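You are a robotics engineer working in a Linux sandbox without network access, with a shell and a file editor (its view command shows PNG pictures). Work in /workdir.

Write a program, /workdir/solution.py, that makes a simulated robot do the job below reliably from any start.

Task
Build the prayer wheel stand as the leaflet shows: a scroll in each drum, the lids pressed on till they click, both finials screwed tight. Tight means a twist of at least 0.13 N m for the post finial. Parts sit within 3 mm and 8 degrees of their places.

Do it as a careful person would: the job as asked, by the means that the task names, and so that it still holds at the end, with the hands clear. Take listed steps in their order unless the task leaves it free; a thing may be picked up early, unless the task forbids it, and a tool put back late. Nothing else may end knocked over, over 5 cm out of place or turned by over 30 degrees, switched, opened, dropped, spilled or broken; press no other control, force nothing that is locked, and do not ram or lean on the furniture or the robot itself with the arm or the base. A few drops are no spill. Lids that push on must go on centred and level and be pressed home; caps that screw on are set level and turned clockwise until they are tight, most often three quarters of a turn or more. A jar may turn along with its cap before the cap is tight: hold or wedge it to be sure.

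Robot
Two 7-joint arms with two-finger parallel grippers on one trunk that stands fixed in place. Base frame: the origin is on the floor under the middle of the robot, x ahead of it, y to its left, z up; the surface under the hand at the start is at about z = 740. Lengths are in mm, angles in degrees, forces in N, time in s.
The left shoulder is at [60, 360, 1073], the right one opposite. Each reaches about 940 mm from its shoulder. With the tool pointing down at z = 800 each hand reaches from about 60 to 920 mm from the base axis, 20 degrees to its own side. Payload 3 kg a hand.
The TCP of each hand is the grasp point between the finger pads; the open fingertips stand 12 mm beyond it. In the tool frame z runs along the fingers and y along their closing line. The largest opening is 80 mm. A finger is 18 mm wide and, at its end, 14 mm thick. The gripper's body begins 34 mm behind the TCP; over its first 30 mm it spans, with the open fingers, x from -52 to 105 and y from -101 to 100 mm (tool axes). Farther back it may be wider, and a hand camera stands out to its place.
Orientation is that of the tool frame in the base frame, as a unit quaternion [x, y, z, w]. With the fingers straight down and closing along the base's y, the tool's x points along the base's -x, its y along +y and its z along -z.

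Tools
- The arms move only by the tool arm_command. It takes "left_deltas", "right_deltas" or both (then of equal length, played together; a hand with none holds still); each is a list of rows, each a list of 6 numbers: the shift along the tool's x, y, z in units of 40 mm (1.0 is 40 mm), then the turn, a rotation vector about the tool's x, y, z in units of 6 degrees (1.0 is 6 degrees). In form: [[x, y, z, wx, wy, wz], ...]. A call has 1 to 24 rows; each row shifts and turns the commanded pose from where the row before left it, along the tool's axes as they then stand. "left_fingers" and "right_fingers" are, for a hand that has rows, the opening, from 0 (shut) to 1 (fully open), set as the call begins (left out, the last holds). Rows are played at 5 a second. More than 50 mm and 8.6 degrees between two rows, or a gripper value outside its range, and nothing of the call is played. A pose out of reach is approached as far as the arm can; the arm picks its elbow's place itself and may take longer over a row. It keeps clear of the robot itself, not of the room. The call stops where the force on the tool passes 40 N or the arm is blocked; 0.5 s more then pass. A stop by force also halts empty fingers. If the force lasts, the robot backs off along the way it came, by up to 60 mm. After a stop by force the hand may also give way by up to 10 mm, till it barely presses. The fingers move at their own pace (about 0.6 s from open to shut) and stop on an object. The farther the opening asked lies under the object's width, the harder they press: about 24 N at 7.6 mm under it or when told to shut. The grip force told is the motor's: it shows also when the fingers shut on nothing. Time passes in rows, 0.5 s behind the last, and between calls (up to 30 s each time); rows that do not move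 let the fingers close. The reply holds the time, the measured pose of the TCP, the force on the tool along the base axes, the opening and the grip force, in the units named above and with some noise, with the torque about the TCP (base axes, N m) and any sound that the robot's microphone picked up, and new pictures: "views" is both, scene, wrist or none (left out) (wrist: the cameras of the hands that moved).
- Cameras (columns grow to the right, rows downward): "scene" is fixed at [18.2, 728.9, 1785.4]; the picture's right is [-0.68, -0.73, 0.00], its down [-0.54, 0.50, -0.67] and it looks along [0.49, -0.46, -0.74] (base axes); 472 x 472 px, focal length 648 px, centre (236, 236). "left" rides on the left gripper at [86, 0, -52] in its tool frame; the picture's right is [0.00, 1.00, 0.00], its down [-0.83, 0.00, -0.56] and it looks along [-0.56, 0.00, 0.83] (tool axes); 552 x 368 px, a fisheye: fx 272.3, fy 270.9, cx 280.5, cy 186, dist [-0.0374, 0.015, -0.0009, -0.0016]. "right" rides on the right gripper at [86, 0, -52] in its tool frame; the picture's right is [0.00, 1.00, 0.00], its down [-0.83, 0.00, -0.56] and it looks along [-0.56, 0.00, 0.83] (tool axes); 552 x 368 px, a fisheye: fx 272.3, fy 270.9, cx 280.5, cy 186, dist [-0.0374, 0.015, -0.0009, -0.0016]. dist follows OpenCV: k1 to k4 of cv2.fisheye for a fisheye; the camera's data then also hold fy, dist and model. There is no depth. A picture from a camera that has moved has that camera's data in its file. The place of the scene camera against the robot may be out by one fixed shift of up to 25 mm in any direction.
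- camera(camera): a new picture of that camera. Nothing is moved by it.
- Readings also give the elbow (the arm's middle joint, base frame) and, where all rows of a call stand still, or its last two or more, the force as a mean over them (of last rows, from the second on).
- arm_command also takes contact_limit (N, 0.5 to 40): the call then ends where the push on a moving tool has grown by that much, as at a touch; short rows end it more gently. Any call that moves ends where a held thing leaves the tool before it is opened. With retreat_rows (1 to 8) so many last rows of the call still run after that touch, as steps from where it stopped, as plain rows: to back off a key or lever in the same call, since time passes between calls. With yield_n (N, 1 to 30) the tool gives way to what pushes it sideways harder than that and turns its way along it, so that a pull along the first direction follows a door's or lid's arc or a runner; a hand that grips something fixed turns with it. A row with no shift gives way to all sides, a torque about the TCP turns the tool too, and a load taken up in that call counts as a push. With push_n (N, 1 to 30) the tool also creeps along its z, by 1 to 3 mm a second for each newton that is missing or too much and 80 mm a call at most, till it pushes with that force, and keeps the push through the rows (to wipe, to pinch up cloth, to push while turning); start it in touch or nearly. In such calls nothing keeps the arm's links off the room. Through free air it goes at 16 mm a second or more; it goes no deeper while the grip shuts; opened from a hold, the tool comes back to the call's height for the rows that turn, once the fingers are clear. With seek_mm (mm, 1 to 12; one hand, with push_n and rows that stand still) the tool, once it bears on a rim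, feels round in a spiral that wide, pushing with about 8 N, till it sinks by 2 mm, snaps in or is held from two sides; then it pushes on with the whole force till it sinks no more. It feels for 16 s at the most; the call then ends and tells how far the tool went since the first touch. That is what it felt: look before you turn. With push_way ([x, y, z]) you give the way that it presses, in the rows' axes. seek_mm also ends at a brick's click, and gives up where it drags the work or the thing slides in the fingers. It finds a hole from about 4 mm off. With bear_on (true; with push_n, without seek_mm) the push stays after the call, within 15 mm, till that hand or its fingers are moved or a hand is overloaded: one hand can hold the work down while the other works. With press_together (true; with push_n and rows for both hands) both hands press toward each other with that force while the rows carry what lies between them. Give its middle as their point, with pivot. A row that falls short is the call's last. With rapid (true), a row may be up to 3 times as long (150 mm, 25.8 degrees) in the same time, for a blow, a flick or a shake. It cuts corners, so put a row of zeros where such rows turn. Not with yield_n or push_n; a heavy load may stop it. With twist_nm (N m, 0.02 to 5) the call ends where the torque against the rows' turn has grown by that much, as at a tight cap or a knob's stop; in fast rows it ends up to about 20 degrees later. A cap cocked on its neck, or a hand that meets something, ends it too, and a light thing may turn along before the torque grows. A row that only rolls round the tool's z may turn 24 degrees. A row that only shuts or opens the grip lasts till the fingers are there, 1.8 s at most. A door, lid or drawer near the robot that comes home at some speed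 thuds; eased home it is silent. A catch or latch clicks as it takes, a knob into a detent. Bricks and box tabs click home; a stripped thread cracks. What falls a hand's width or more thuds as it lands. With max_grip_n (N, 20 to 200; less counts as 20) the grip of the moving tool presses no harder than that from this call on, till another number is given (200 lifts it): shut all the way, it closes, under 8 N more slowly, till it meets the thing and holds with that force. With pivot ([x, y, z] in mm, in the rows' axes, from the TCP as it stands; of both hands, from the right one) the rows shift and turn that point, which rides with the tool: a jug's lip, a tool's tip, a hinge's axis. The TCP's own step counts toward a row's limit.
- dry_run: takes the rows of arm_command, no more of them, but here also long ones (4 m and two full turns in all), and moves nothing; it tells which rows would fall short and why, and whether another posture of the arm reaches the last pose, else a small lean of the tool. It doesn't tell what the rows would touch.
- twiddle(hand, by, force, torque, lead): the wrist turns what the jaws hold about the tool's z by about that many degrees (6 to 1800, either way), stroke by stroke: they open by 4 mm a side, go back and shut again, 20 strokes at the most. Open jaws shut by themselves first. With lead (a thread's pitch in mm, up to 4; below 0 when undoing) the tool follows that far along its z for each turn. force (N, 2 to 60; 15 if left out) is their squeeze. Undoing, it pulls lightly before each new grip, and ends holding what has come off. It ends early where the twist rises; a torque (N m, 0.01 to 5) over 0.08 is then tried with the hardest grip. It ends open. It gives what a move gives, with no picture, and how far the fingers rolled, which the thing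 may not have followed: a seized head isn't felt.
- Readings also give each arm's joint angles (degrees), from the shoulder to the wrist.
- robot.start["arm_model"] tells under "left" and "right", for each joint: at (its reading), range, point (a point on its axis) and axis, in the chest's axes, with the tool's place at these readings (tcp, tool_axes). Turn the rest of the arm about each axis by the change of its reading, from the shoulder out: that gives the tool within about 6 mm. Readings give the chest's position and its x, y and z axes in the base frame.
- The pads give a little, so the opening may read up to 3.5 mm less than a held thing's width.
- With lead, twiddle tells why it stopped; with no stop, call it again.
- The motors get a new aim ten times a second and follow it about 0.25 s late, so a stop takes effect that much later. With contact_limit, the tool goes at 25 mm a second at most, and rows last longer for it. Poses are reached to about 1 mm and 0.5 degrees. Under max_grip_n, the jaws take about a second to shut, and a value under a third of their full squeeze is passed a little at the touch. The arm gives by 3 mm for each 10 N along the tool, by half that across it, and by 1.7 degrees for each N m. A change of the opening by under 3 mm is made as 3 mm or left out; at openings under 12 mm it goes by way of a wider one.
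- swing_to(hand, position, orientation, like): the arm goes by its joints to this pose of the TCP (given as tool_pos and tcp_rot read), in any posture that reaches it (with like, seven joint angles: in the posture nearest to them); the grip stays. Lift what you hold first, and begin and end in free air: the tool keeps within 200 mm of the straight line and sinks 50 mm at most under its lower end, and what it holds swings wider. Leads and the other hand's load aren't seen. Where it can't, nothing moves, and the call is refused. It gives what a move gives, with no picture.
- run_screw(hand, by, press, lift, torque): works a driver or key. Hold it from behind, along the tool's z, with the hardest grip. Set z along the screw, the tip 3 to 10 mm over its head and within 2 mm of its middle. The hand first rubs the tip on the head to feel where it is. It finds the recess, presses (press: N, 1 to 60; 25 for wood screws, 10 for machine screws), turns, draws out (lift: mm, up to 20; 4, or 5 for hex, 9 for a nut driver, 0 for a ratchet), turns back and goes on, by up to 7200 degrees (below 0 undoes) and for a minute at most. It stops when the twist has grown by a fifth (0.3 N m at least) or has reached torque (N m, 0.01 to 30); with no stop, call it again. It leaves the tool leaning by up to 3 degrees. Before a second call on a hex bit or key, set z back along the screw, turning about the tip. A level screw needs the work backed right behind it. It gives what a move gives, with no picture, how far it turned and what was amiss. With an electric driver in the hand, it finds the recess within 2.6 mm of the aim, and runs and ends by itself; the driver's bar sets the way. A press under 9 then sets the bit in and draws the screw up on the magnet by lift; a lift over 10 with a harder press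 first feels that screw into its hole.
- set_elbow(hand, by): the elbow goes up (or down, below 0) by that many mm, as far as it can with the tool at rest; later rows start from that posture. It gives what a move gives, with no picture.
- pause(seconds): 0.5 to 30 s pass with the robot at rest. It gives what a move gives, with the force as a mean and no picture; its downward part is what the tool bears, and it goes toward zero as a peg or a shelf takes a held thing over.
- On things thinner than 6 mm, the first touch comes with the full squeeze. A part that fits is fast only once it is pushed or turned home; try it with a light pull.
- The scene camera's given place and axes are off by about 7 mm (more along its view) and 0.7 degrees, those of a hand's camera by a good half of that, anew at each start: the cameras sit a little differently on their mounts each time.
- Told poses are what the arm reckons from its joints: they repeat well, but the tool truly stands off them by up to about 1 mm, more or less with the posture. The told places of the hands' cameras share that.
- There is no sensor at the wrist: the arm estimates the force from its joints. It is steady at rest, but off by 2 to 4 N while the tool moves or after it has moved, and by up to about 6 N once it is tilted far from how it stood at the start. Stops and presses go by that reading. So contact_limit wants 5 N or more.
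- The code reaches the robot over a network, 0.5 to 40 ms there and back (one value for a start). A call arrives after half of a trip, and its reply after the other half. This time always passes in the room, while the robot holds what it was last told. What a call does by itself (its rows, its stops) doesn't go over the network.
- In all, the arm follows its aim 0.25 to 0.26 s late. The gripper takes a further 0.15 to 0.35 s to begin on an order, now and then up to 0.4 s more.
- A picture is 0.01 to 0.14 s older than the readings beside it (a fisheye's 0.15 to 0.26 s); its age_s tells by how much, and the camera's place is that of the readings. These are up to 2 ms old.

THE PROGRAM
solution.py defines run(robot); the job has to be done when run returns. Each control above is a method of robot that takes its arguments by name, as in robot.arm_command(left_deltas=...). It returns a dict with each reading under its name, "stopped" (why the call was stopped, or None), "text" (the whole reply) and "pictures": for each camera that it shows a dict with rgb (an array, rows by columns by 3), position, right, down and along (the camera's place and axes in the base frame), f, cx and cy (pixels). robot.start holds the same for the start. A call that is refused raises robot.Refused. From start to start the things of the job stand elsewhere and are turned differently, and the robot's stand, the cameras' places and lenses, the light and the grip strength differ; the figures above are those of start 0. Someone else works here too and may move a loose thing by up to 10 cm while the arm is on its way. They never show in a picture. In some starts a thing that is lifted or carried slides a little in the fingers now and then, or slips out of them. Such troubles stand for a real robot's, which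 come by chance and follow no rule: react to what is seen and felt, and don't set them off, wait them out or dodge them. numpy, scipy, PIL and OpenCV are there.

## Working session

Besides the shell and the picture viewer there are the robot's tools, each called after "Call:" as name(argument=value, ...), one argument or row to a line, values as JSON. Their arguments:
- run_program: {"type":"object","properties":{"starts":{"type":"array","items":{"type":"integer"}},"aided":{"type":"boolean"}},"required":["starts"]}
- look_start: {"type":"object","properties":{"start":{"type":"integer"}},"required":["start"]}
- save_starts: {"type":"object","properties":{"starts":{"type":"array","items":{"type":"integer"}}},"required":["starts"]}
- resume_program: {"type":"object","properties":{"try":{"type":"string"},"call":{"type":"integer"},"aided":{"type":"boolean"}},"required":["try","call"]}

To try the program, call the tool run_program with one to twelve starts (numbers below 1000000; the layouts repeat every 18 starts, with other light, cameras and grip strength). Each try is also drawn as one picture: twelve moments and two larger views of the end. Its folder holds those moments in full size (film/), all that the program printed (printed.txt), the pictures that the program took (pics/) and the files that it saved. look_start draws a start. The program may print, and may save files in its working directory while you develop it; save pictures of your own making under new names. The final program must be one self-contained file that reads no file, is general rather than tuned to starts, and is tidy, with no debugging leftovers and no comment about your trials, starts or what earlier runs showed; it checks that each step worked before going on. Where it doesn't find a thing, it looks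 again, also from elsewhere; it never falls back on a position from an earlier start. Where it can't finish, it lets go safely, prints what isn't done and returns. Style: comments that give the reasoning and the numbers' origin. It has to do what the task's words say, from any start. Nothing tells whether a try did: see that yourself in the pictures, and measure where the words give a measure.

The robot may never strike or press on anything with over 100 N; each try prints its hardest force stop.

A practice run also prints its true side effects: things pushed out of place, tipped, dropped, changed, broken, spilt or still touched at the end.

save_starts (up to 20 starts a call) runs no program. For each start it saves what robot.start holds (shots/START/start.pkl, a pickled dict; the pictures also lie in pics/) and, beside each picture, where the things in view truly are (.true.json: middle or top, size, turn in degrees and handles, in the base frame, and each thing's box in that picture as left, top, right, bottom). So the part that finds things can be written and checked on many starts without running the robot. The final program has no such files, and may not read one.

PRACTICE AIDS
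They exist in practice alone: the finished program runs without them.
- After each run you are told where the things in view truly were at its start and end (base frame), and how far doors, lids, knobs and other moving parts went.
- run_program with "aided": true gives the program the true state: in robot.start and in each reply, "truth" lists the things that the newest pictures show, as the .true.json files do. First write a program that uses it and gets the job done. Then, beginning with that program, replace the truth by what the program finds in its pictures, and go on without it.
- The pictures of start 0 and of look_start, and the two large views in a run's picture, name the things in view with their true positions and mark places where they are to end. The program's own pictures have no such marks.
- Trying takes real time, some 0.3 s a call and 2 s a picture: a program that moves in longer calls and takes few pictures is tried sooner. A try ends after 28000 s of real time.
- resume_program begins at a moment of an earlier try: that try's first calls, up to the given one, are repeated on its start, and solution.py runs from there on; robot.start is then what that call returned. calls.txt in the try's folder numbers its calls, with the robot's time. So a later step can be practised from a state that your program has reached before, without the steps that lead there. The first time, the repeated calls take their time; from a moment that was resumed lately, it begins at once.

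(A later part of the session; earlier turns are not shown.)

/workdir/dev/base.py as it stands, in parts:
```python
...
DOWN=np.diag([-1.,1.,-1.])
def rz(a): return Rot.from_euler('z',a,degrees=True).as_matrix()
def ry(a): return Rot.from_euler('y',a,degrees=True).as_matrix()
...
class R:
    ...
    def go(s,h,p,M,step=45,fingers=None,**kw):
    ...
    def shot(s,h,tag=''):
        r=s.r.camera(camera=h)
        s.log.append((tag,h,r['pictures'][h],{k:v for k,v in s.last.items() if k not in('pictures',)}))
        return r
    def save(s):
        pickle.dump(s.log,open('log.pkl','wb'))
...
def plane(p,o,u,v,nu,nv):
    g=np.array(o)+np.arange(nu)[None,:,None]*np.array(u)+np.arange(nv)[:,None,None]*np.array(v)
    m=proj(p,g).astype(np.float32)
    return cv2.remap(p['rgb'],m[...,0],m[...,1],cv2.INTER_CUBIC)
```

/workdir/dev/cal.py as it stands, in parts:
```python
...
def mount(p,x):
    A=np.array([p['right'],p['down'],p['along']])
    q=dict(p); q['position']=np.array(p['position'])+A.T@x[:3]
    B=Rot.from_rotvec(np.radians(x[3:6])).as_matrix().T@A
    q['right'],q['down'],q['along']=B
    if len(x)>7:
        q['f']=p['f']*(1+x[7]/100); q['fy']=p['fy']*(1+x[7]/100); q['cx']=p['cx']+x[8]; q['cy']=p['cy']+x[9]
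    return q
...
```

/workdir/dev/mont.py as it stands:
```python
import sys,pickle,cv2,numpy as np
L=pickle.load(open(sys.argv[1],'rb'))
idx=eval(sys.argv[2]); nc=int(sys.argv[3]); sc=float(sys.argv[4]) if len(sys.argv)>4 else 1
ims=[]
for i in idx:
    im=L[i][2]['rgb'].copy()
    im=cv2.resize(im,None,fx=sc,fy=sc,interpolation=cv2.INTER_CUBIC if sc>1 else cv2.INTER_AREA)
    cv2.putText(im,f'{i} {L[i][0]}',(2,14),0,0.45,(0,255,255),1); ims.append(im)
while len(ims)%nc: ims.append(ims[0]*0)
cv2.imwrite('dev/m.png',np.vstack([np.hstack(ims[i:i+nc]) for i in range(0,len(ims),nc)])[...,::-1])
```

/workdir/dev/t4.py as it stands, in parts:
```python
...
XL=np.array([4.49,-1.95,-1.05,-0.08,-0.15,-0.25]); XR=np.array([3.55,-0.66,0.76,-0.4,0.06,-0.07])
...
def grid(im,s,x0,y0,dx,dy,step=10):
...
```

View /workdir/dev/m.png

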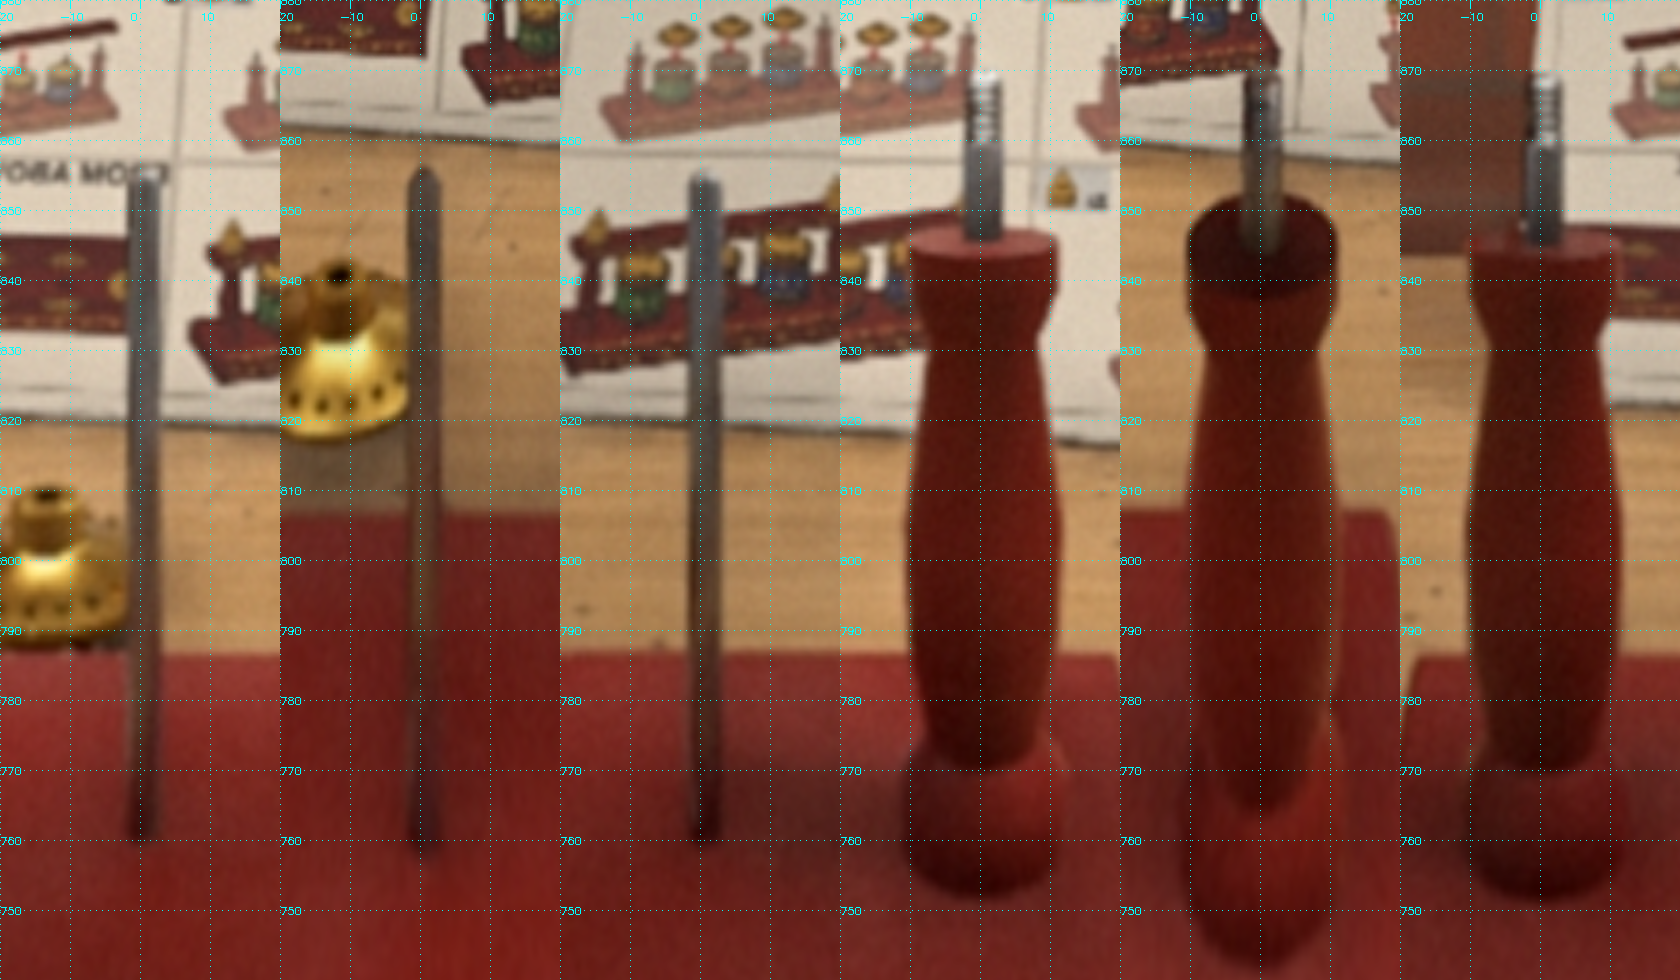

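View /workdir/dev/m1.png

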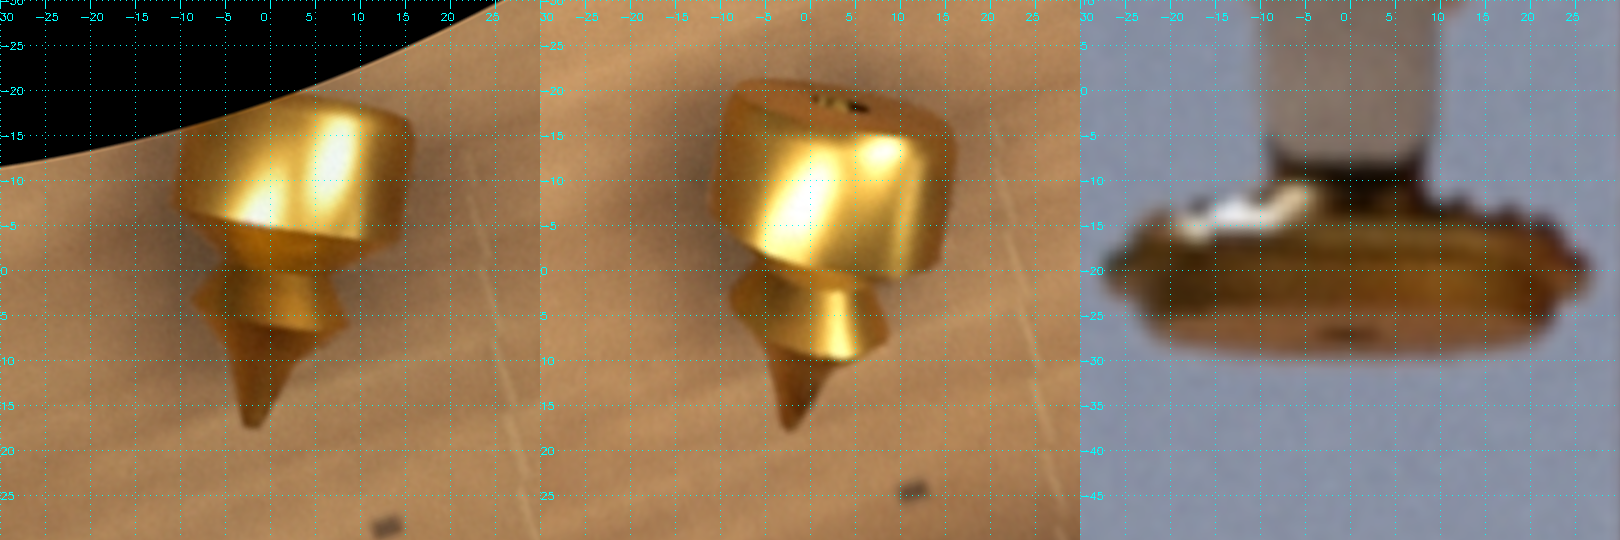

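```bash
cd /workdir
cat dev/base.py > solution.py; cat >> solution.py <<'E'
def run(robot):
    r=R(robot)
    r.go('right',[600,-150,1000],DOWN)
    r.go('left',[600,300,1000],rz(-90)@DOWN)
    r.go('left',[600,200,1030],rz(-90)@ry(-45)@DOWN)
    for yaw,op in ((0,80),(90,80),(90,26),(180,26)):
        r.go('right',[600,-150,1000],rz(yaw)@DOWN,fingers=op)
        r.last=robot.pause(seconds=1); r.shot('left','hand')
    r.go('left',[600,130,985],rz(-90)@ry(-45)@DOWN)
    for yaw,op in ((180,26),(90,26),(0,26)):
        r.go('right',[600,-150,1000],rz(yaw)@DOWN,fingers=op)
        r.last=robot.pause(seconds=1); r.shot('left','hand')
    r.save()
E
```

```text
(no output)
```

Call:
run_program(
  starts=[0],
  aided=true,
)

```text
start 0: the program ran to its end; ended at 32 s after 25 calls; force stops 0; side effects: none; picture: runs/007_start0/film.png
truly, at the start (base frame, mm): shell bearing ring middle [627.0, -77.0, 744.0], turned 99.0 degrees; blue prayer drum middle [709.0, 390.0, 765.0], turned 55.0 degrees; mantra scroll middle [545.0, 516.0, 760.0], turned 3.0 degrees; shell bearing ring middle [710.0, -243.0, 744.0], turned 15.0 degrees; red prayer drum middle [598.0, 441.0, 765.0], turned 6.0 degrees; mantra scroll middle [511.0, 401.0, 760.0], turned -148.0 degrees; shell bearing ring middle [624.0, -29.0, 744.0], turned -44.0 degrees; green prayer drum middle [697.0, 509.0, 765.0], turned 130.0 degrees; mantra scroll middle [818.0, 416.0, 760.0], turned 158.0 degrees; top beam middle [597.0, 211.0, 747.0], turned -98.0 degrees; drum lid middle [802.0, 124.0, 753.0], turned 165.0 degrees; drum lid middle [635.0, -243.0, 753.0], turned 95.0 degrees; drum lid middle [625.0, -162.0, 753.0], turned 113.0 degrees; post finial middle [520.0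, 211.0, 753.0], turned -18.0 degrees; post finial middle [703.0, -91.0, 753.0], turned 137.0 degrees; wheel stand base middle [700.0, 150.0, 805.0], turned -90.0 degrees
truly, at the end (base frame, mm): shell bearing ring middle [627.0, -77.0, 744.0], turned 99.0 degrees; blue prayer drum middle [709.0, 390.0, 765.0], turned 55.0 degrees; mantra scroll middle [545.0, 516.0, 760.0], turned 3.0 degrees; shell bearing ring middle [710.0, -243.0, 744.0], turned 15.0 degrees; red prayer drum middle [598.0, 441.0, 765.0], turned 6.0 degrees; mantra scroll middle [511.0, 401.0, 760.0], turned -148.0 degrees; shell bearing ring middle [624.0, -29.0, 744.0], turned -44.0 degrees; green prayer drum middle [697.0, 509.0, 765.0], turned 130.0 degrees; mantra scroll middle [818.0, 416.0, 760.0], turned 158.0 degrees; top beam middle [597.0, 211.0, 747.0], turned -98.0 degrees; drum lid middle [802.0, 124.0, 753.0], turned 165.0 degrees; drum lid middle [635.0, -243.0, 753.0], turned 95.0 degrees; drum lid middle [625.0, -162.0, 753.0], turned 113.0 degrees; post finial middle [520.0, 211.0, 753.0], turned -18.0 degrees; post finial middle [703.0, -91.0, 753.0], turned 137.0 degrees; wheel stand base middle [700.0, 150.0, 805.0], turned -90.0 degrees
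right go [ 600. -150. 1000.] err [-0.5  1.3  0.3] ang [-0.23  0.    0.  ] F [-0.5, -0.6, 1.5] op 80.0 None t 1.3
left go [ 600.  300. 1000.] err [ 0.2  0.8 -0.7] ang [ 0.16  0.   -0.  ] F [-1.4, -0.4, -0.7] op 80.0 None t 4.3
left go [ 600.  200. 1030.] err [ 0.  -0.4  0.4] ang [-0.23 -0.06 -0.15] F [0.1, -1.1, -2.6] op 80.0 None t 6.0
right go [ 600. -150. 1000.] err [-0.1  0.4  0.2] ang [0. 0. 0.] F [-1.0, -0.2, 1.7] op 80.0 None t 6.8
right go [ 600. -150. 1000.] err [-0.2  0.5 -0.5] ang [-0.24  0.08  0.32] F [-0.8, -0.1, 1.7] op 80.0 None t 11.2
right go [ 600. -150. 1000.] err [ 1.  -0.3  0.2] ang [ 0.08 -0.08  0.  ] F [-0.2, -0.3, 1.5] op 26.1 None t 13.9
right go [ 600. -150. 1000.] err [-0.5  0.3  0.5] ang [ 0.11 -0.11  0.34] F [-0.8, -0.5, 2.4] op 26.1 None t 18.4
left go [600. 130. 985.] err [-0.1  0.7  0. ] ang [-0.18  0.04 -0.11] F [0.0, -0.6, -2.9] op 80.0 None t 20.8
right go [ 600. -150. 1000.] err [ 0.2 -0.8 -0.7] ang [ 0.11 -0.    0.11] F [-0.3, 0.2, 1.9] op 26.1 None t 21.5
right go [ 600. -150. 1000.] err [-0.2  0.6 -0.4] ang [-0.08  0.24  0.  ] F [1.2, 1.7, 0.7] op 26.1 None t 26.1
right go [ 600. -150. 1000.] err [-0.8  0.5 -0.3] ang [ 0.   -0.34 -0.23] F [0.6, 0.3, 1.2] op 26.1 None t 30.5
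```

```bash
cd /workdir; cat > dev/t5.py <<'E'
import sys; sys.path.insert(0,'dev')
from t4 import *
L=pickle.load(open('runs/007_start0/log.pkl','rb'))
P=[mount(l[2],XL) for l in L]
s=2;out=[]
for k in (0,2,3,4,5,6):
    p=np.array(L[k][3]['right_tool_pos'])
    im=plane(P[k],p+[-130,0,200],[1/s,0,0],[0,0,-1/s],260*s,230*s); out.append(grid(im,s,-130,200,1,-1,20))
cv2.imwrite('dev/m.png',np.vstack([np.hstack(out[:3]),np.hstack(out[3:])])[...,::-1])
E
python3 dev/t5.py
```

```text
(no output)
```

View /workdir/dev/m.png

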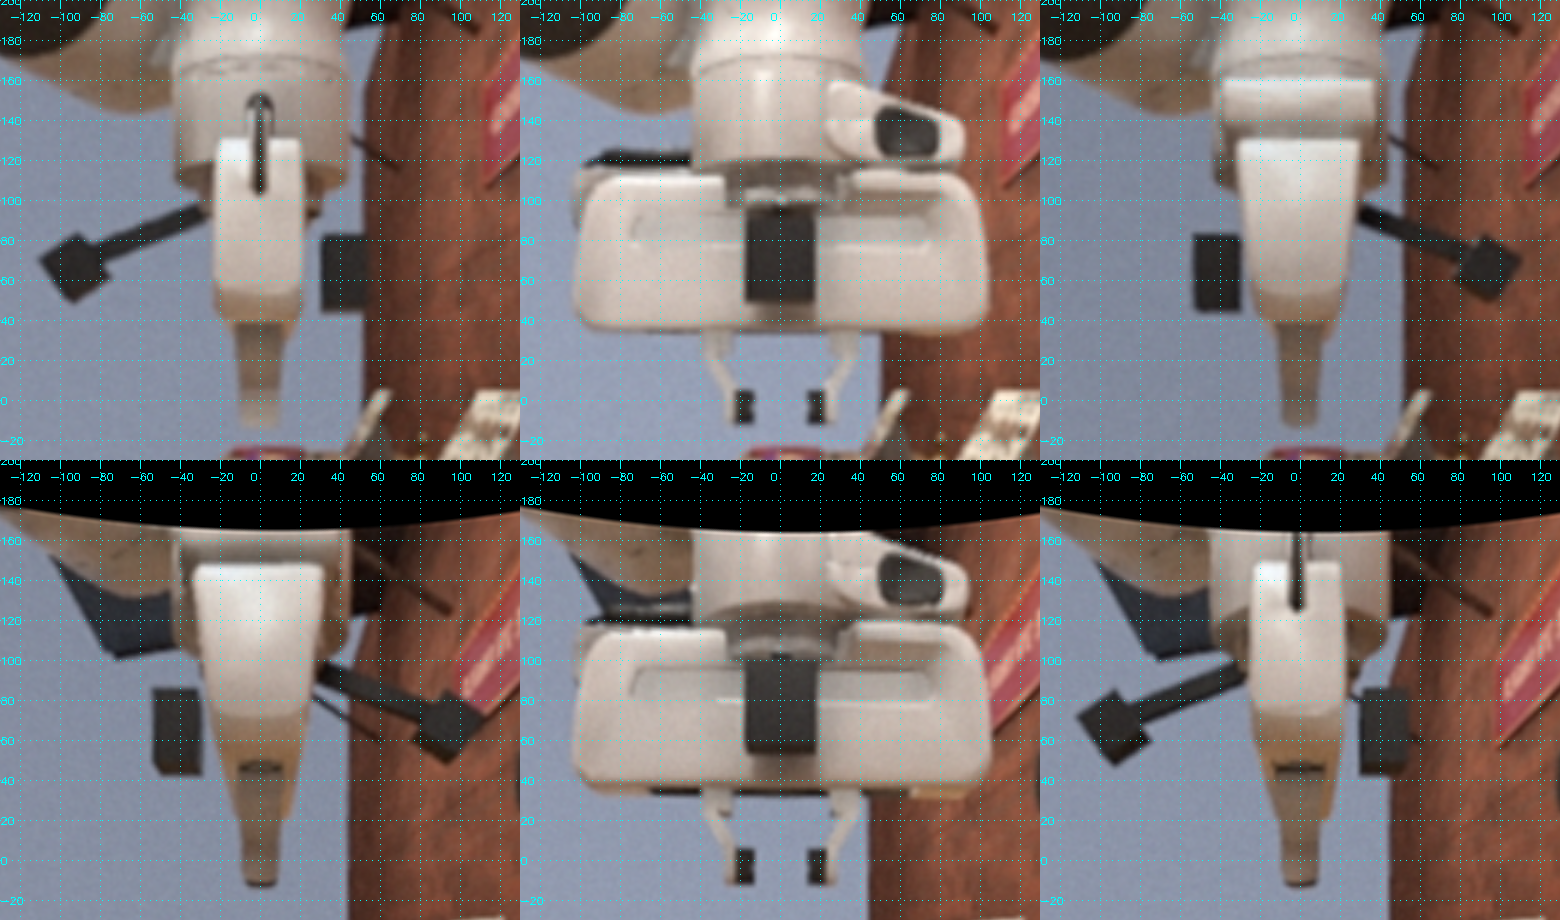

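```bash
cd /workdir
mkdir -p src; cat > src/10_motion.py <<'E'
"""Builds the prayer wheel stand of the leaflet with two arms and their hand cameras.

Lengths are in mm, angles in degrees, forces in N. A pose is [x, y, z, yaw, lean, roll].
"""
import cv2
import numpy as np
from scipy.optimize import least_squares
from scipy.spatial.transform import Rotation

UP = np.array([0.0, 0.0, 1.0])
FINGERS_DOWN = np.diag([-1.0, 1.0, -1.0])


class Trouble(Exception):
    """A step did not work; the caller may look again and repeat it."""


def turn(axis, angle):
    return Rotation.from_euler(axis, angle, degrees=True).as_matrix()


def wrap(angle, period=360.0):
    return (angle + period / 2) % period - period / 2


def heading(angle):
    return np.array([np.cos(np.radians(angle)), np.sin(np.radians(angle)), 0.0])


def bearing(vector):
    return np.degrees(np.arctan2(vector[1], vector[0]))


def tool_axes(pose):
    """Yaw 0 has the camera on the robot's side; a lean over 0 lowers the camera."""
    return turn("ZYX", [pose[3], -pose[4], pose[5]]) @ FINGERS_DOWN


def make_pose(point, yaw, lean=0.0, roll=0.0):
    return np.array([*point, yaw, lean, roll], float)


def at_height(pose, z):
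    return np.r_[pose[:2], z, pose[3:]]


class Hand:
    """One arm. It keeps the commanded pose, because rows count from that, not from the reading."""

    def __init__(self, robot, name):
        self.robot, self.name = robot, name
        self.side = 1 if name == "left" else -1
        self.shoulder = np.array([60.0, 360.0 * self.side, 1073.0])
        self.mount = np.zeros(6)  # how the camera truly sits against its told place
        self.aim = np.zeros(6)
        self.note(robot.start)
        self.aim = self.pose.copy()

    def note(self, reply):
        self.reply = reply
        self.axes = Rotation.from_quat(reply[self.name + "_tcp_rot"]).as_matrix()
        yaw, pitch, roll = Rotation.from_matrix(self.axes @ FINGERS_DOWN).as_euler("ZYX", degrees=True)
        yaw = self.aim[3] + wrap(yaw - self.aim[3])
        self.pose = make_pose(reply[self.name + "_tool_pos"], yaw, -pitch, roll)
        self.force = np.array(reply[self.name + "_force"], float)
        self.opening = reply[self.name + "_opening"]
        self.joints = np.array(reply[self.name + "_joint angles"], float)

    def rows(self, path, step, swing):
        """Rows along straight legs through the poses of the path, and the pose after each row."""
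        rows, poses, last = [], [], self.aim
        for goal in path:
            leg, start = goal - last, last
            count = int(np.ceil(max(np.linalg.norm(leg[:3]) / step, np.abs(leg[3:]).sum() / swing, 1)))
            for i in range(1, count + 1):
                pose, axes = start + leg * i / count, tool_axes(last)
                spin = Rotation.from_matrix(axes.T @ tool_axes(pose)).as_rotvec(degrees=True)
                rows.append(np.r_[axes.T @ (pose - last)[:3] / 40, spin / 6].tolist())
                poses.append(pose)
                last = pose
        return rows, poses

    def play(self, path, step=40.0, opening=None, rest=0, **options):
        """Plays the path; tells whether it ran to its end without a stop."""
        rows, poses = self.rows(list(path) + [path[-1]] * rest, step, 8.0)
        if opening is not None:
            options[self.name + "_fingers"] = opening / 80
        for i in range(0, len(rows), 24):
            reply = self.robot.arm_command(**{self.name + "_deltas": rows[i:i + 24]}, **options)
            self.aim = poses[:i + 24][-1].copy()
            self.note(reply)
            if reply["stopped"]:
                self.aim = self.pose.copy()
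                return False
        return True

    def move(self, *path, **options):
        """A move through free air that has to arrive."""
        for _ in range(3):
            if not self.play(path, **options):
                raise Trouble(f"the {self.name} hand was stopped: {self.reply['stopped']}")
            miss = self.pose - self.aim
            if np.linalg.norm(miss[:3]) < 1.6 and np.abs(miss[3:]).max() < 0.7:
                # The arm lands round its aim at random, so a share of each miss cures any drift.
                self.aim += 0.2 * miss
                return
            self.aim, path = self.pose.copy(), path[-1:]
        if np.linalg.norm(miss[:3]) > 3 or np.abs(miss[3:]).max() > 1.5:
            raise Trouble(f"the {self.name} hand does not get there")

    def fingers(self, opening):
        """Sets the opening; the order takes up to 0.75 s to begin and 0.6 s to run."""
        self.play([self.aim], opening=opening, rest=6)

    def look(self):
        """A picture at rest: the fisheye's pictures are up to 0.26 s older than the readings."""
        self.play([self.aim], rest=1, views="wrist")
        return View(self.reply["pictures"][self.name], self.mount)
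E
cat > dev/collect.py <<'E'
import pickle
class View:
    def __init__(s,p,m): s.p=p
SURVEY=[(590,130,990,0,0),(700,300,960,-90,0),(720,540,930,-90,0),(640,560,900,-45,-30),(600,400,970,0,0),(600,600,950,0,0),(600,480,890,0,25),(620,420,930,75,0),(600,480,890,0,-30)]
SURVEYR=[(590,-130,990,0,0),(700,-100,960,90,0),(700,-330,930,90,0),(620,-330,900,45,-30),(600,-200,970,0,0),(600,-380,950,0,0),(600,-280,890,0,25),(620,-200,930,-75,0),(600,-280,890,0,-30)]
def run(robot):
    log=[]
    H={n:Hand(robot,n) for n in ('left','right')}
    def shot(h,tag):
        v=h.look(); log.append((tag,h.name,v.p,{k:x for k,x in h.reply.items() if k!='pictures'}))
    H['right'].move(make_pose((480,-420,1000),0))
    for n,S in (('left',SURVEY),('right',SURVEYR)):
        h=H[n]
        for s in S:
            h.move(make_pose(s[:3],s[3],s[4])); shot(h,'survey')
            print(n,s,h.joints)
        h.move(make_pose((480,480*h.side,1000),0))
    T={}
    for l in log:
        for t in l[3]['truth']: T[(t['name'],tuple(t['centre']))]=t
    T=list(T.values())
    b=[t for t in T if 'base' in t['name']][0]['centre']
    h=H['left']
    for dy in (72,0,-72):
        h.move(make_pose((b[0],b[1]+dy,960),-90),make_pose((b[0],b[1]+dy,895),-90)); shot(h,'base')
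    h.move(make_pose((b[0],b[1],960),-90),make_pose((480,480,1000),0))
    for n in ('left','right'):
        h=H[n]; seen={}
        for t in T:
            c=np.array(t['centre'])
            if 'base' in t['name'] or 'leaf' in t['name'] or (c[1]>60)!=(n=='left'): continue
            seen[t['name']]=seen.get(t['name'],0)+1
            if seen[t['name']]>(2 if 'finial' in t['name'] else 1): continue
            az=bearing(c-h.shoulder); p=c+heading(az)*40
            r=np.linalg.norm((p-h.shoulder)[:2])
            if r>770: p-=heading(az)*(r-770)
            near=abs(p[0]-b[0])<150 and abs(p[1]-b[1])<260
            z=895 if near else 850
            try:
                h.move(at_height(h.aim,930),make_pose((p[0],p[1],930),az),make_pose((p[0],p[1],z),az)); shot(h,t['name'])
            except Trouble as e: print(e)
        h.move(at_height(h.aim,930),make_pose((480,480*h.side,1000),0))
    pickle.dump(log,open('log.pkl','wb'))
E
cat src/10_motion.py dev/collect.py > solution.py
```

```text
(no output)
```

Call:
run_program(
  starts=[0,11],
  aided=true,
)

```text
start 0: the program ran to its end; ended at 126 s after 73 calls; force stops 0; side effects: none; picture: runs/008_start0/film.png
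truly, at the start (base frame, mm): shell bearing ring middle [627.0, -77.0, 744.0], turned 99.0 degrees; blue prayer drum middle [709.0, 390.0, 765.0], turned 55.0 degrees; mantra scroll middle [545.0, 516.0, 760.0], turned 3.0 degrees; shell bearing ring middle [710.0, -243.0, 744.0], turned 15.0 degrees; red prayer drum middle [598.0, 441.0, 765.0], turned 6.0 degrees; mantra scroll middle [511.0, 401.0, 760.0], turned -148.0 degrees; shell bearing ring middle [624.0, -29.0, 744.0], turned -44.0 degrees; green prayer drum middle [697.0, 509.0, 765.0], turned 130.0 degrees; mantra scroll middle [818.0, 416.0, 760.0], turned 158.0 degrees; top beam middle [597.0, 211.0, 747.0], turned -98.0 degrees; drum lid middle [802.0, 124.0, 753.0], turned 165.0 degrees; drum lid middle [635.0, -243.0, 753.0], turned 95.0 degrees; drum lid middle [625.0, -162.0, 753.0], turned 113.0 degrees; post finial middle [520.0, 211.0, 753.0], turned -18.0 degrees; post finial middle [703.0, -91.0, 753.0], turned 137.0 degrees; wheel stand base middle [700.0, 150.0, 805.0], turned -90.0 degrees
truly, at the end (base frame, mm): shell bearing ring middle [627.0, -77.0, 744.0], turned 99.0 degrees; blue prayer drum middle [709.0, 390.0, 765.0], turned 55.0 degrees; mantra scroll middle [545.0, 516.0, 760.0], turned 3.0 degrees; shell bearing ring middle [710.0, -243.0, 744.0], turned 15.0 degrees; red prayer drum middle [598.0, 441.0, 765.0], turned 6.0 degrees; mantra scroll middle [511.0, 401.0, 760.0], turned -148.0 degrees; shell bearing ring middle [624.0, -29.0, 744.0], turned -44.0 degrees; green prayer drum middle [697.0, 509.0, 765.0], turned 130.0 degrees; mantra scroll middle [818.0, 416.0, 760.0], turned 158.0 degrees; top beam middle [597.0, 211.0, 747.0], turned -98.0 degrees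; drum lid middle [802.0, 124.0, 753.0], turned 165.0 degrees; drum lid middle [635.0, -243.0, 753.0], turned 95.0 degrees; drum lid middle [625.0, -162.0, 753.0], turned 113.0 degrees; post finial middle [520.0, 211.0, 753.0], turned -18.0 degrees; post finial middle [703.0, -91.0, 753.0], turned 137.0 degrees
left (590, 130, 990, 0, 0) [ 15.6  10.3   8.1 118.   -1.9  51.9  24.6]
left (700, 300, 960, -90, 0) [ -4.9  23.2  11.2 104.3  -5.5  53.1 -81.2]
left (720, 540, 930, -90, 0) [ -20.4   32.     6.    94.4   -3.9   53.8 -103. ]
left (640, 560, 900, -45, -30) [ -2.8  32.5 -11.   98.6 -20.8  67.6 -46.8]
left (600, 400, 970, 0, 0) [  2.3   6.2  -6.6 126.9   1.   46.8  -5.2]
left (600, 600, 950, 0, 0) [-10.7  15.8 -13.8 117.1   5.1  47.4 -27.2]
left (600, 480, 890, 0, 25) [-16.2  14.2   8.4 139.5  38.4   2.3 -46.8]
left (620, 420, 930, 75, 0) [ 33.8  17.6 -40.7 123.2  16.2  44.6  57.8]
left (600, 480, 890, 0, -30) [ 12.3  34.1 -26.7  99.6   7.8  79.2 -17.4]
right (590, -130, 990, 0, 0) [ 12.8  10.5  11.  118.   -2.5  51.8  25.2]
right (700, -100, 960, 90, 0) [  5.4  32.7  20.3  90.8 -12.8  58.8 -60.7]
right (700, -330, 930, 90, 0) [-12.4  25.9  16.5 105.7  -9.4  49.7 -81.4]
right (620, -330, 900, 45, -30) [  4.3  28.2   4.9 103.7 -20.1  74.3 -25.9]
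right (600, -200, 970, 0, 0) [  8.8   9.8   7.8 122.   -1.8  48.4  17.5]
right (600, -380, 950, 0, 0) [ -2.1   7.9   0.  127.9   0.2  44.2  -2.1]
right (600, -280, 890, 0, 25) [ 17.9  13.5 -12.6 142.6 -23.3  -0.7  29.7]
right (620, -200, 930, -75, 0) [ 31.9  16.8 -16.4 119.5   6.7  44.5  86.4]
right (600, -280, 890, 0, -30) [ 12.8  29.9  -6.4 101.8   6.4  78.2   3.6]

start 11: the program ran to its end; ended at 127 s after 72 calls; force stops 0; side effects: none; picture: runs/008_start11/film.png
truly, at the start (base frame, mm): shell bearing ring middle [500.0, 160.0, 744.0], turned -29.0 degrees; blue prayer drum middle [533.0, 413.0, 765.0], turned -75.0 degrees; mantra scroll middle [544.0, 546.0, 760.0], turned 96.0 degrees; shell bearing ring middle [485.0, 97.0, 744.0], turned 108.0 degrees; red prayer drum middle [467.0, 318.0, 765.0], turned -47.0 degrees; mantra scroll middle [676.0, 465.0, 760.0], turned -115.0 degrees; shell bearing ring middle [562.0, 102.0, 744.0], turned -10.0 degrees; green prayer drum middle [619.0, 581.0, 765.0], turned -160.0 degrees; mantra scroll middle [780.0, 495.0, 760.0], turned 53.0 degrees; top beam middle [785.0, 301.0, 747.0], turned 105.0 degrees; drum lid middle [479.0, -49.0, 753.0], turned -118.0 degrees; drum lid middle [580.0, -127.0, 753.0], turned 119.0 degrees; drum lid middle [754.0, -104.0, 753.0], turned -141.0 degrees; post finial middle [573.0, 185.0, 753.0], turned -105.0 degrees; post finial middle [560.0, -212.0, 753.0], turned 168.0 degrees; wheel stand base middle [650.0, 200.0, 805.0], turned -90.0 degrees
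truly, at the end (base frame, mm): shell bearing ring middle [500.0, 160.0, 744.0], turned -29.0 degrees; blue prayer drum middle [533.0, 413.0, 765.0], turned -75.0 degrees; mantra scroll middle [544.0, 546.0, 760.0], turned 96.0 degrees; shell bearing ring middle [485.0, 97.0, 744.0], turned 108.0 degrees; red prayer drum middle [467.0, 318.0, 765.0], turned -47.0 degrees; mantra scroll middle [676.0, 465.0, 760.0], turned -115.0 degrees; shell bearing ring middle [562.0, 102.0, 744.0], turned -10.0 degrees; green prayer drum middle [619.0, 581.0, 765.0], turned -160.0 degrees; mantra scroll middle [780.0, 495.0, 760.0], turned 53.0 degrees; top beam middle [785.0, 301.0, 747.0], turned 105.0 degrees; drum lid middle [479.0, -49.0, 753.0], turned -118.0 degrees; drum lid middle [580.0, -127.0, 753.0], turned 119.0 degrees; drum lid middle [754.0, -104.0, 753.0], turned -141.0 degrees; post finial middle [573.0, 185.0, 753.0], turned -105.0 degrees; post finial middle [560.0, -212.0, 753.0], turned 168.0 degrees; wheel stand base middle [650.0, 200.0, 805.0], turned -90.0 degrees
left (590, 130, 990, 0, 0) [  8.8  10.4  15.  118.2  -3.5  51.6  25.8]
left (700, 300, 960, -90, 0) [-10.7  23.9  17.7 104.1  -8.7  53.6 -79. ]
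left (720, 540, 930, -90, 0) [ -25.1   32.6   11.6   94.1   -7.9   54.  -100.5]
left (640, 560, 900, -45, -30) [ -8.   32.3  -5.1  98.2 -23.8  68.4 -45.1]
left (600, 400, 970, 0, 0) [ -3.9   6.2  -0.4 126.9  -0.2  46.9  -4.2]
left (600, 600, 950, 0, 0) [-16.1  15.7  -8.1 117.1   2.7  47.4 -25.8]
left (600, 480, 890, 0, 25) [-21.5  14.4  13.  139.9  33.6   1.9 -42.9]
left (620, 420, 930, 75, 0) [ 27.1  16.1 -33.8 123.3  12.9  44.1  59.7]
left (600, 480, 890, 0, -30) [  8.3  33.  -21.9  99.8   5.2  78.8 -15.6]
right (590, -130, 990, 0, 0) [ 19.9  10.2   3.7 118.   -0.8  51.8  24. ]
right (700, -100, 960, 90, 0) [ 10.5  31.9  14.1  90.8  -8.7  58.5 -62.8]
right (700, -330, 930, 90, 0) [ -4.7  25.2   8.1 105.7  -4.5  49.6 -84.4]
right (620, -330, 900, 45, -30) [ 11.6  27.9  -3.3 104.2 -16.9  72.9 -28.3]
right (600, -200, 970, 0, 0) [ 17.2   9.5  -0.6 122.6   0.   47.7  16.6]
right (600, -380, 950, 0, 0) [  5.9   7.9  -8.  128.1   1.5  43.8  -3.2]
right (600, -280, 890, 0, 25) [ 22.6  13.7 -15.5 143.3 -13.   -1.2  21.2]
right (620, -200, 930, -75, 0) [ 41.9  18.1 -26.7 119.3  10.9  45.1  83.5]
right (600, -280, 890, 0, -30) [ 21.7  31.  -16.5 101.5  11.2  79.    0.2]
```

```bash
cd /workdir; ls runs; python3 dev/mont.py runs/008_start11/log.pkl "range(0,18)" 4 0.8
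```

```text
002_start1
003_start0
004_start0
005_start0
006_start0
007_start0
008_start0
008_start11
```

View /workdir/dev/m.png

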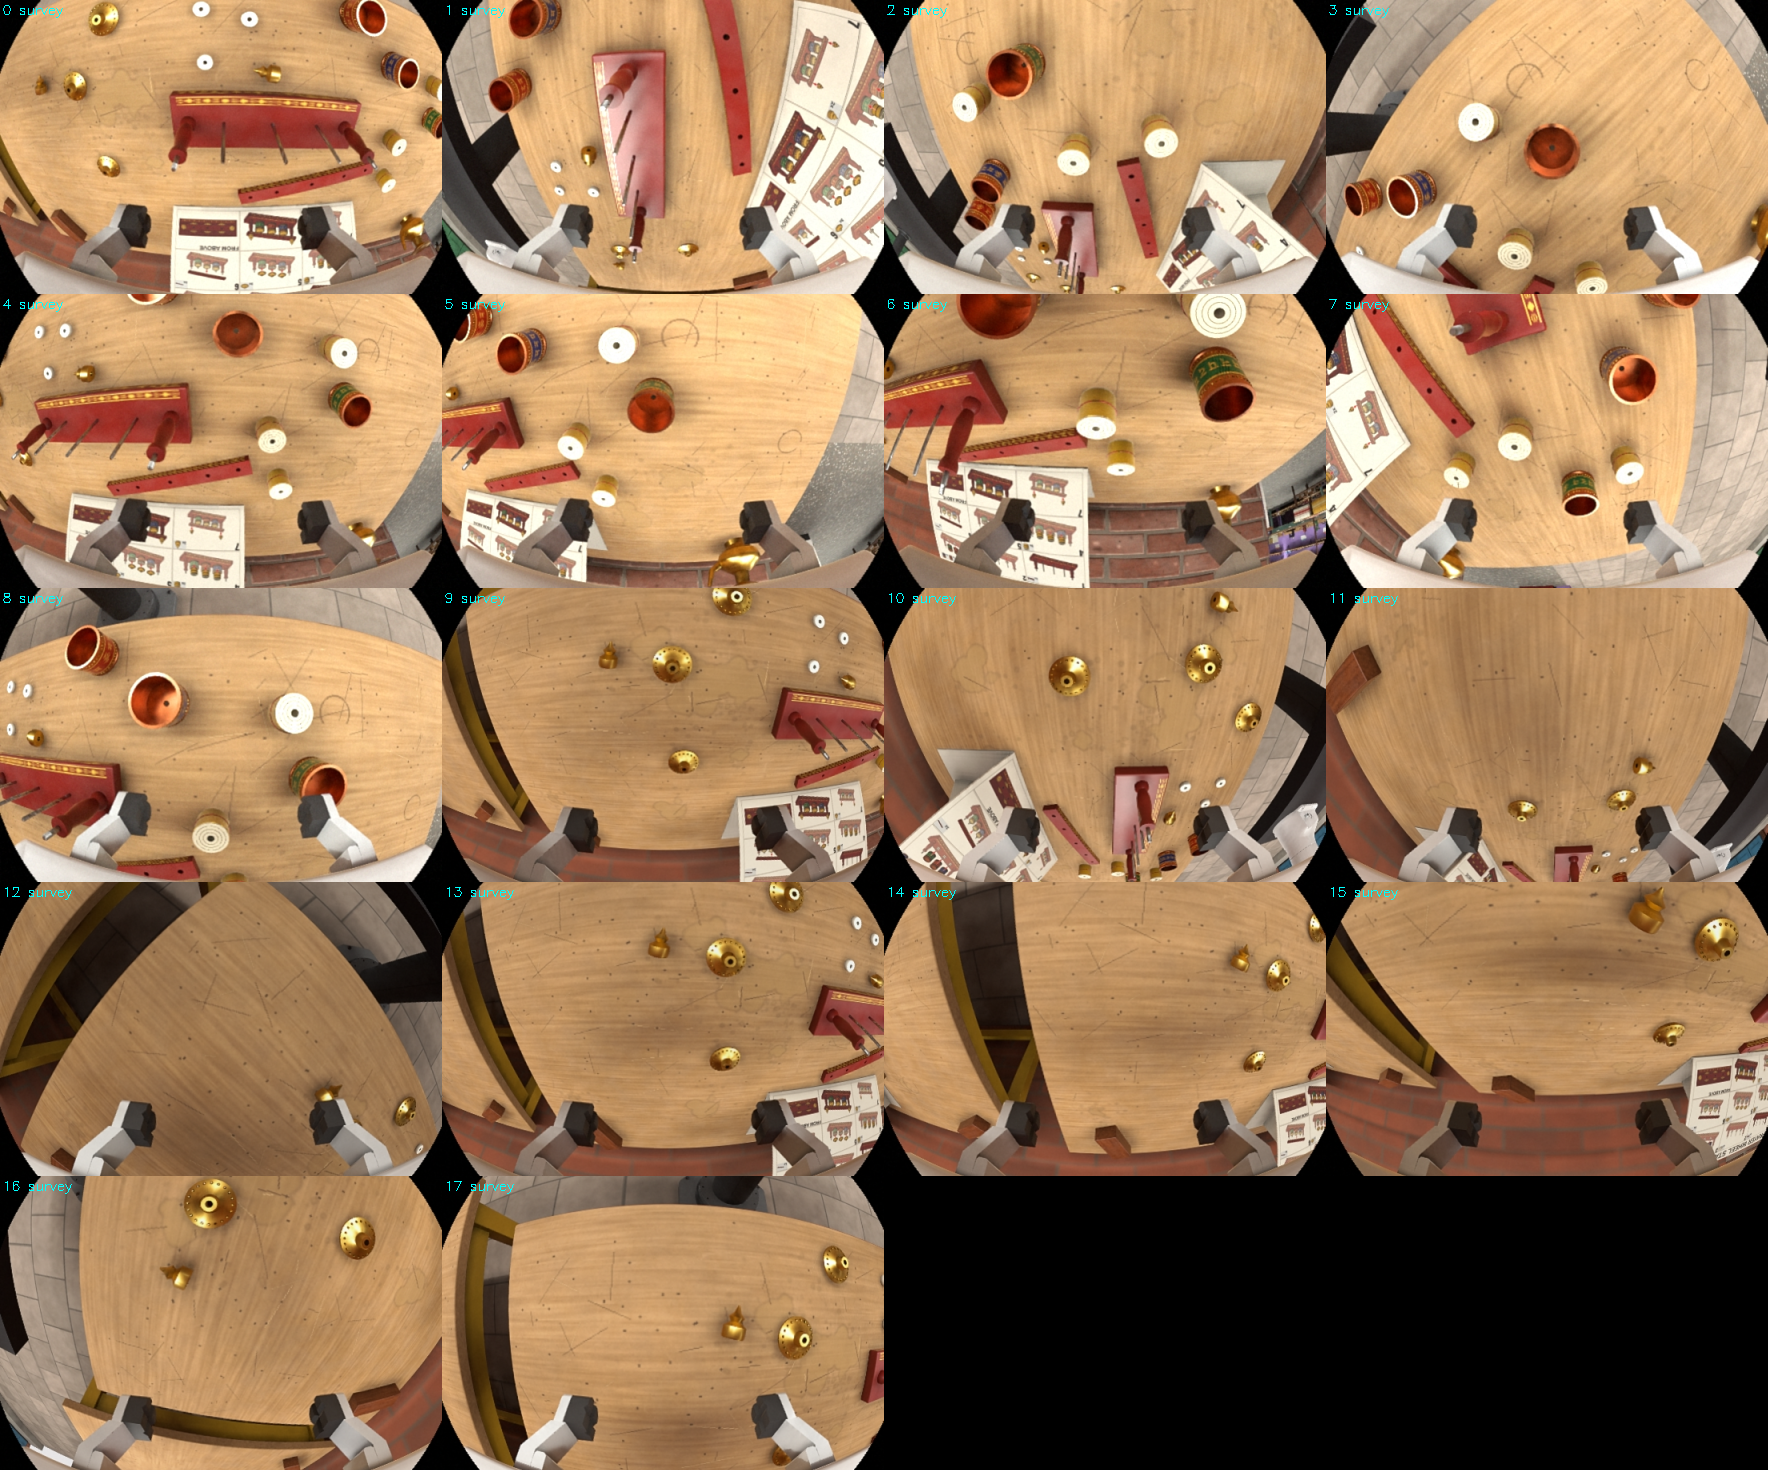

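```bash
cd /workdir; sed -i '/print(n,s,h.joints)/d' dev/collect.py; cat src/10_motion.py dev/collect.py > solution.py
```

```text
(no output)
```

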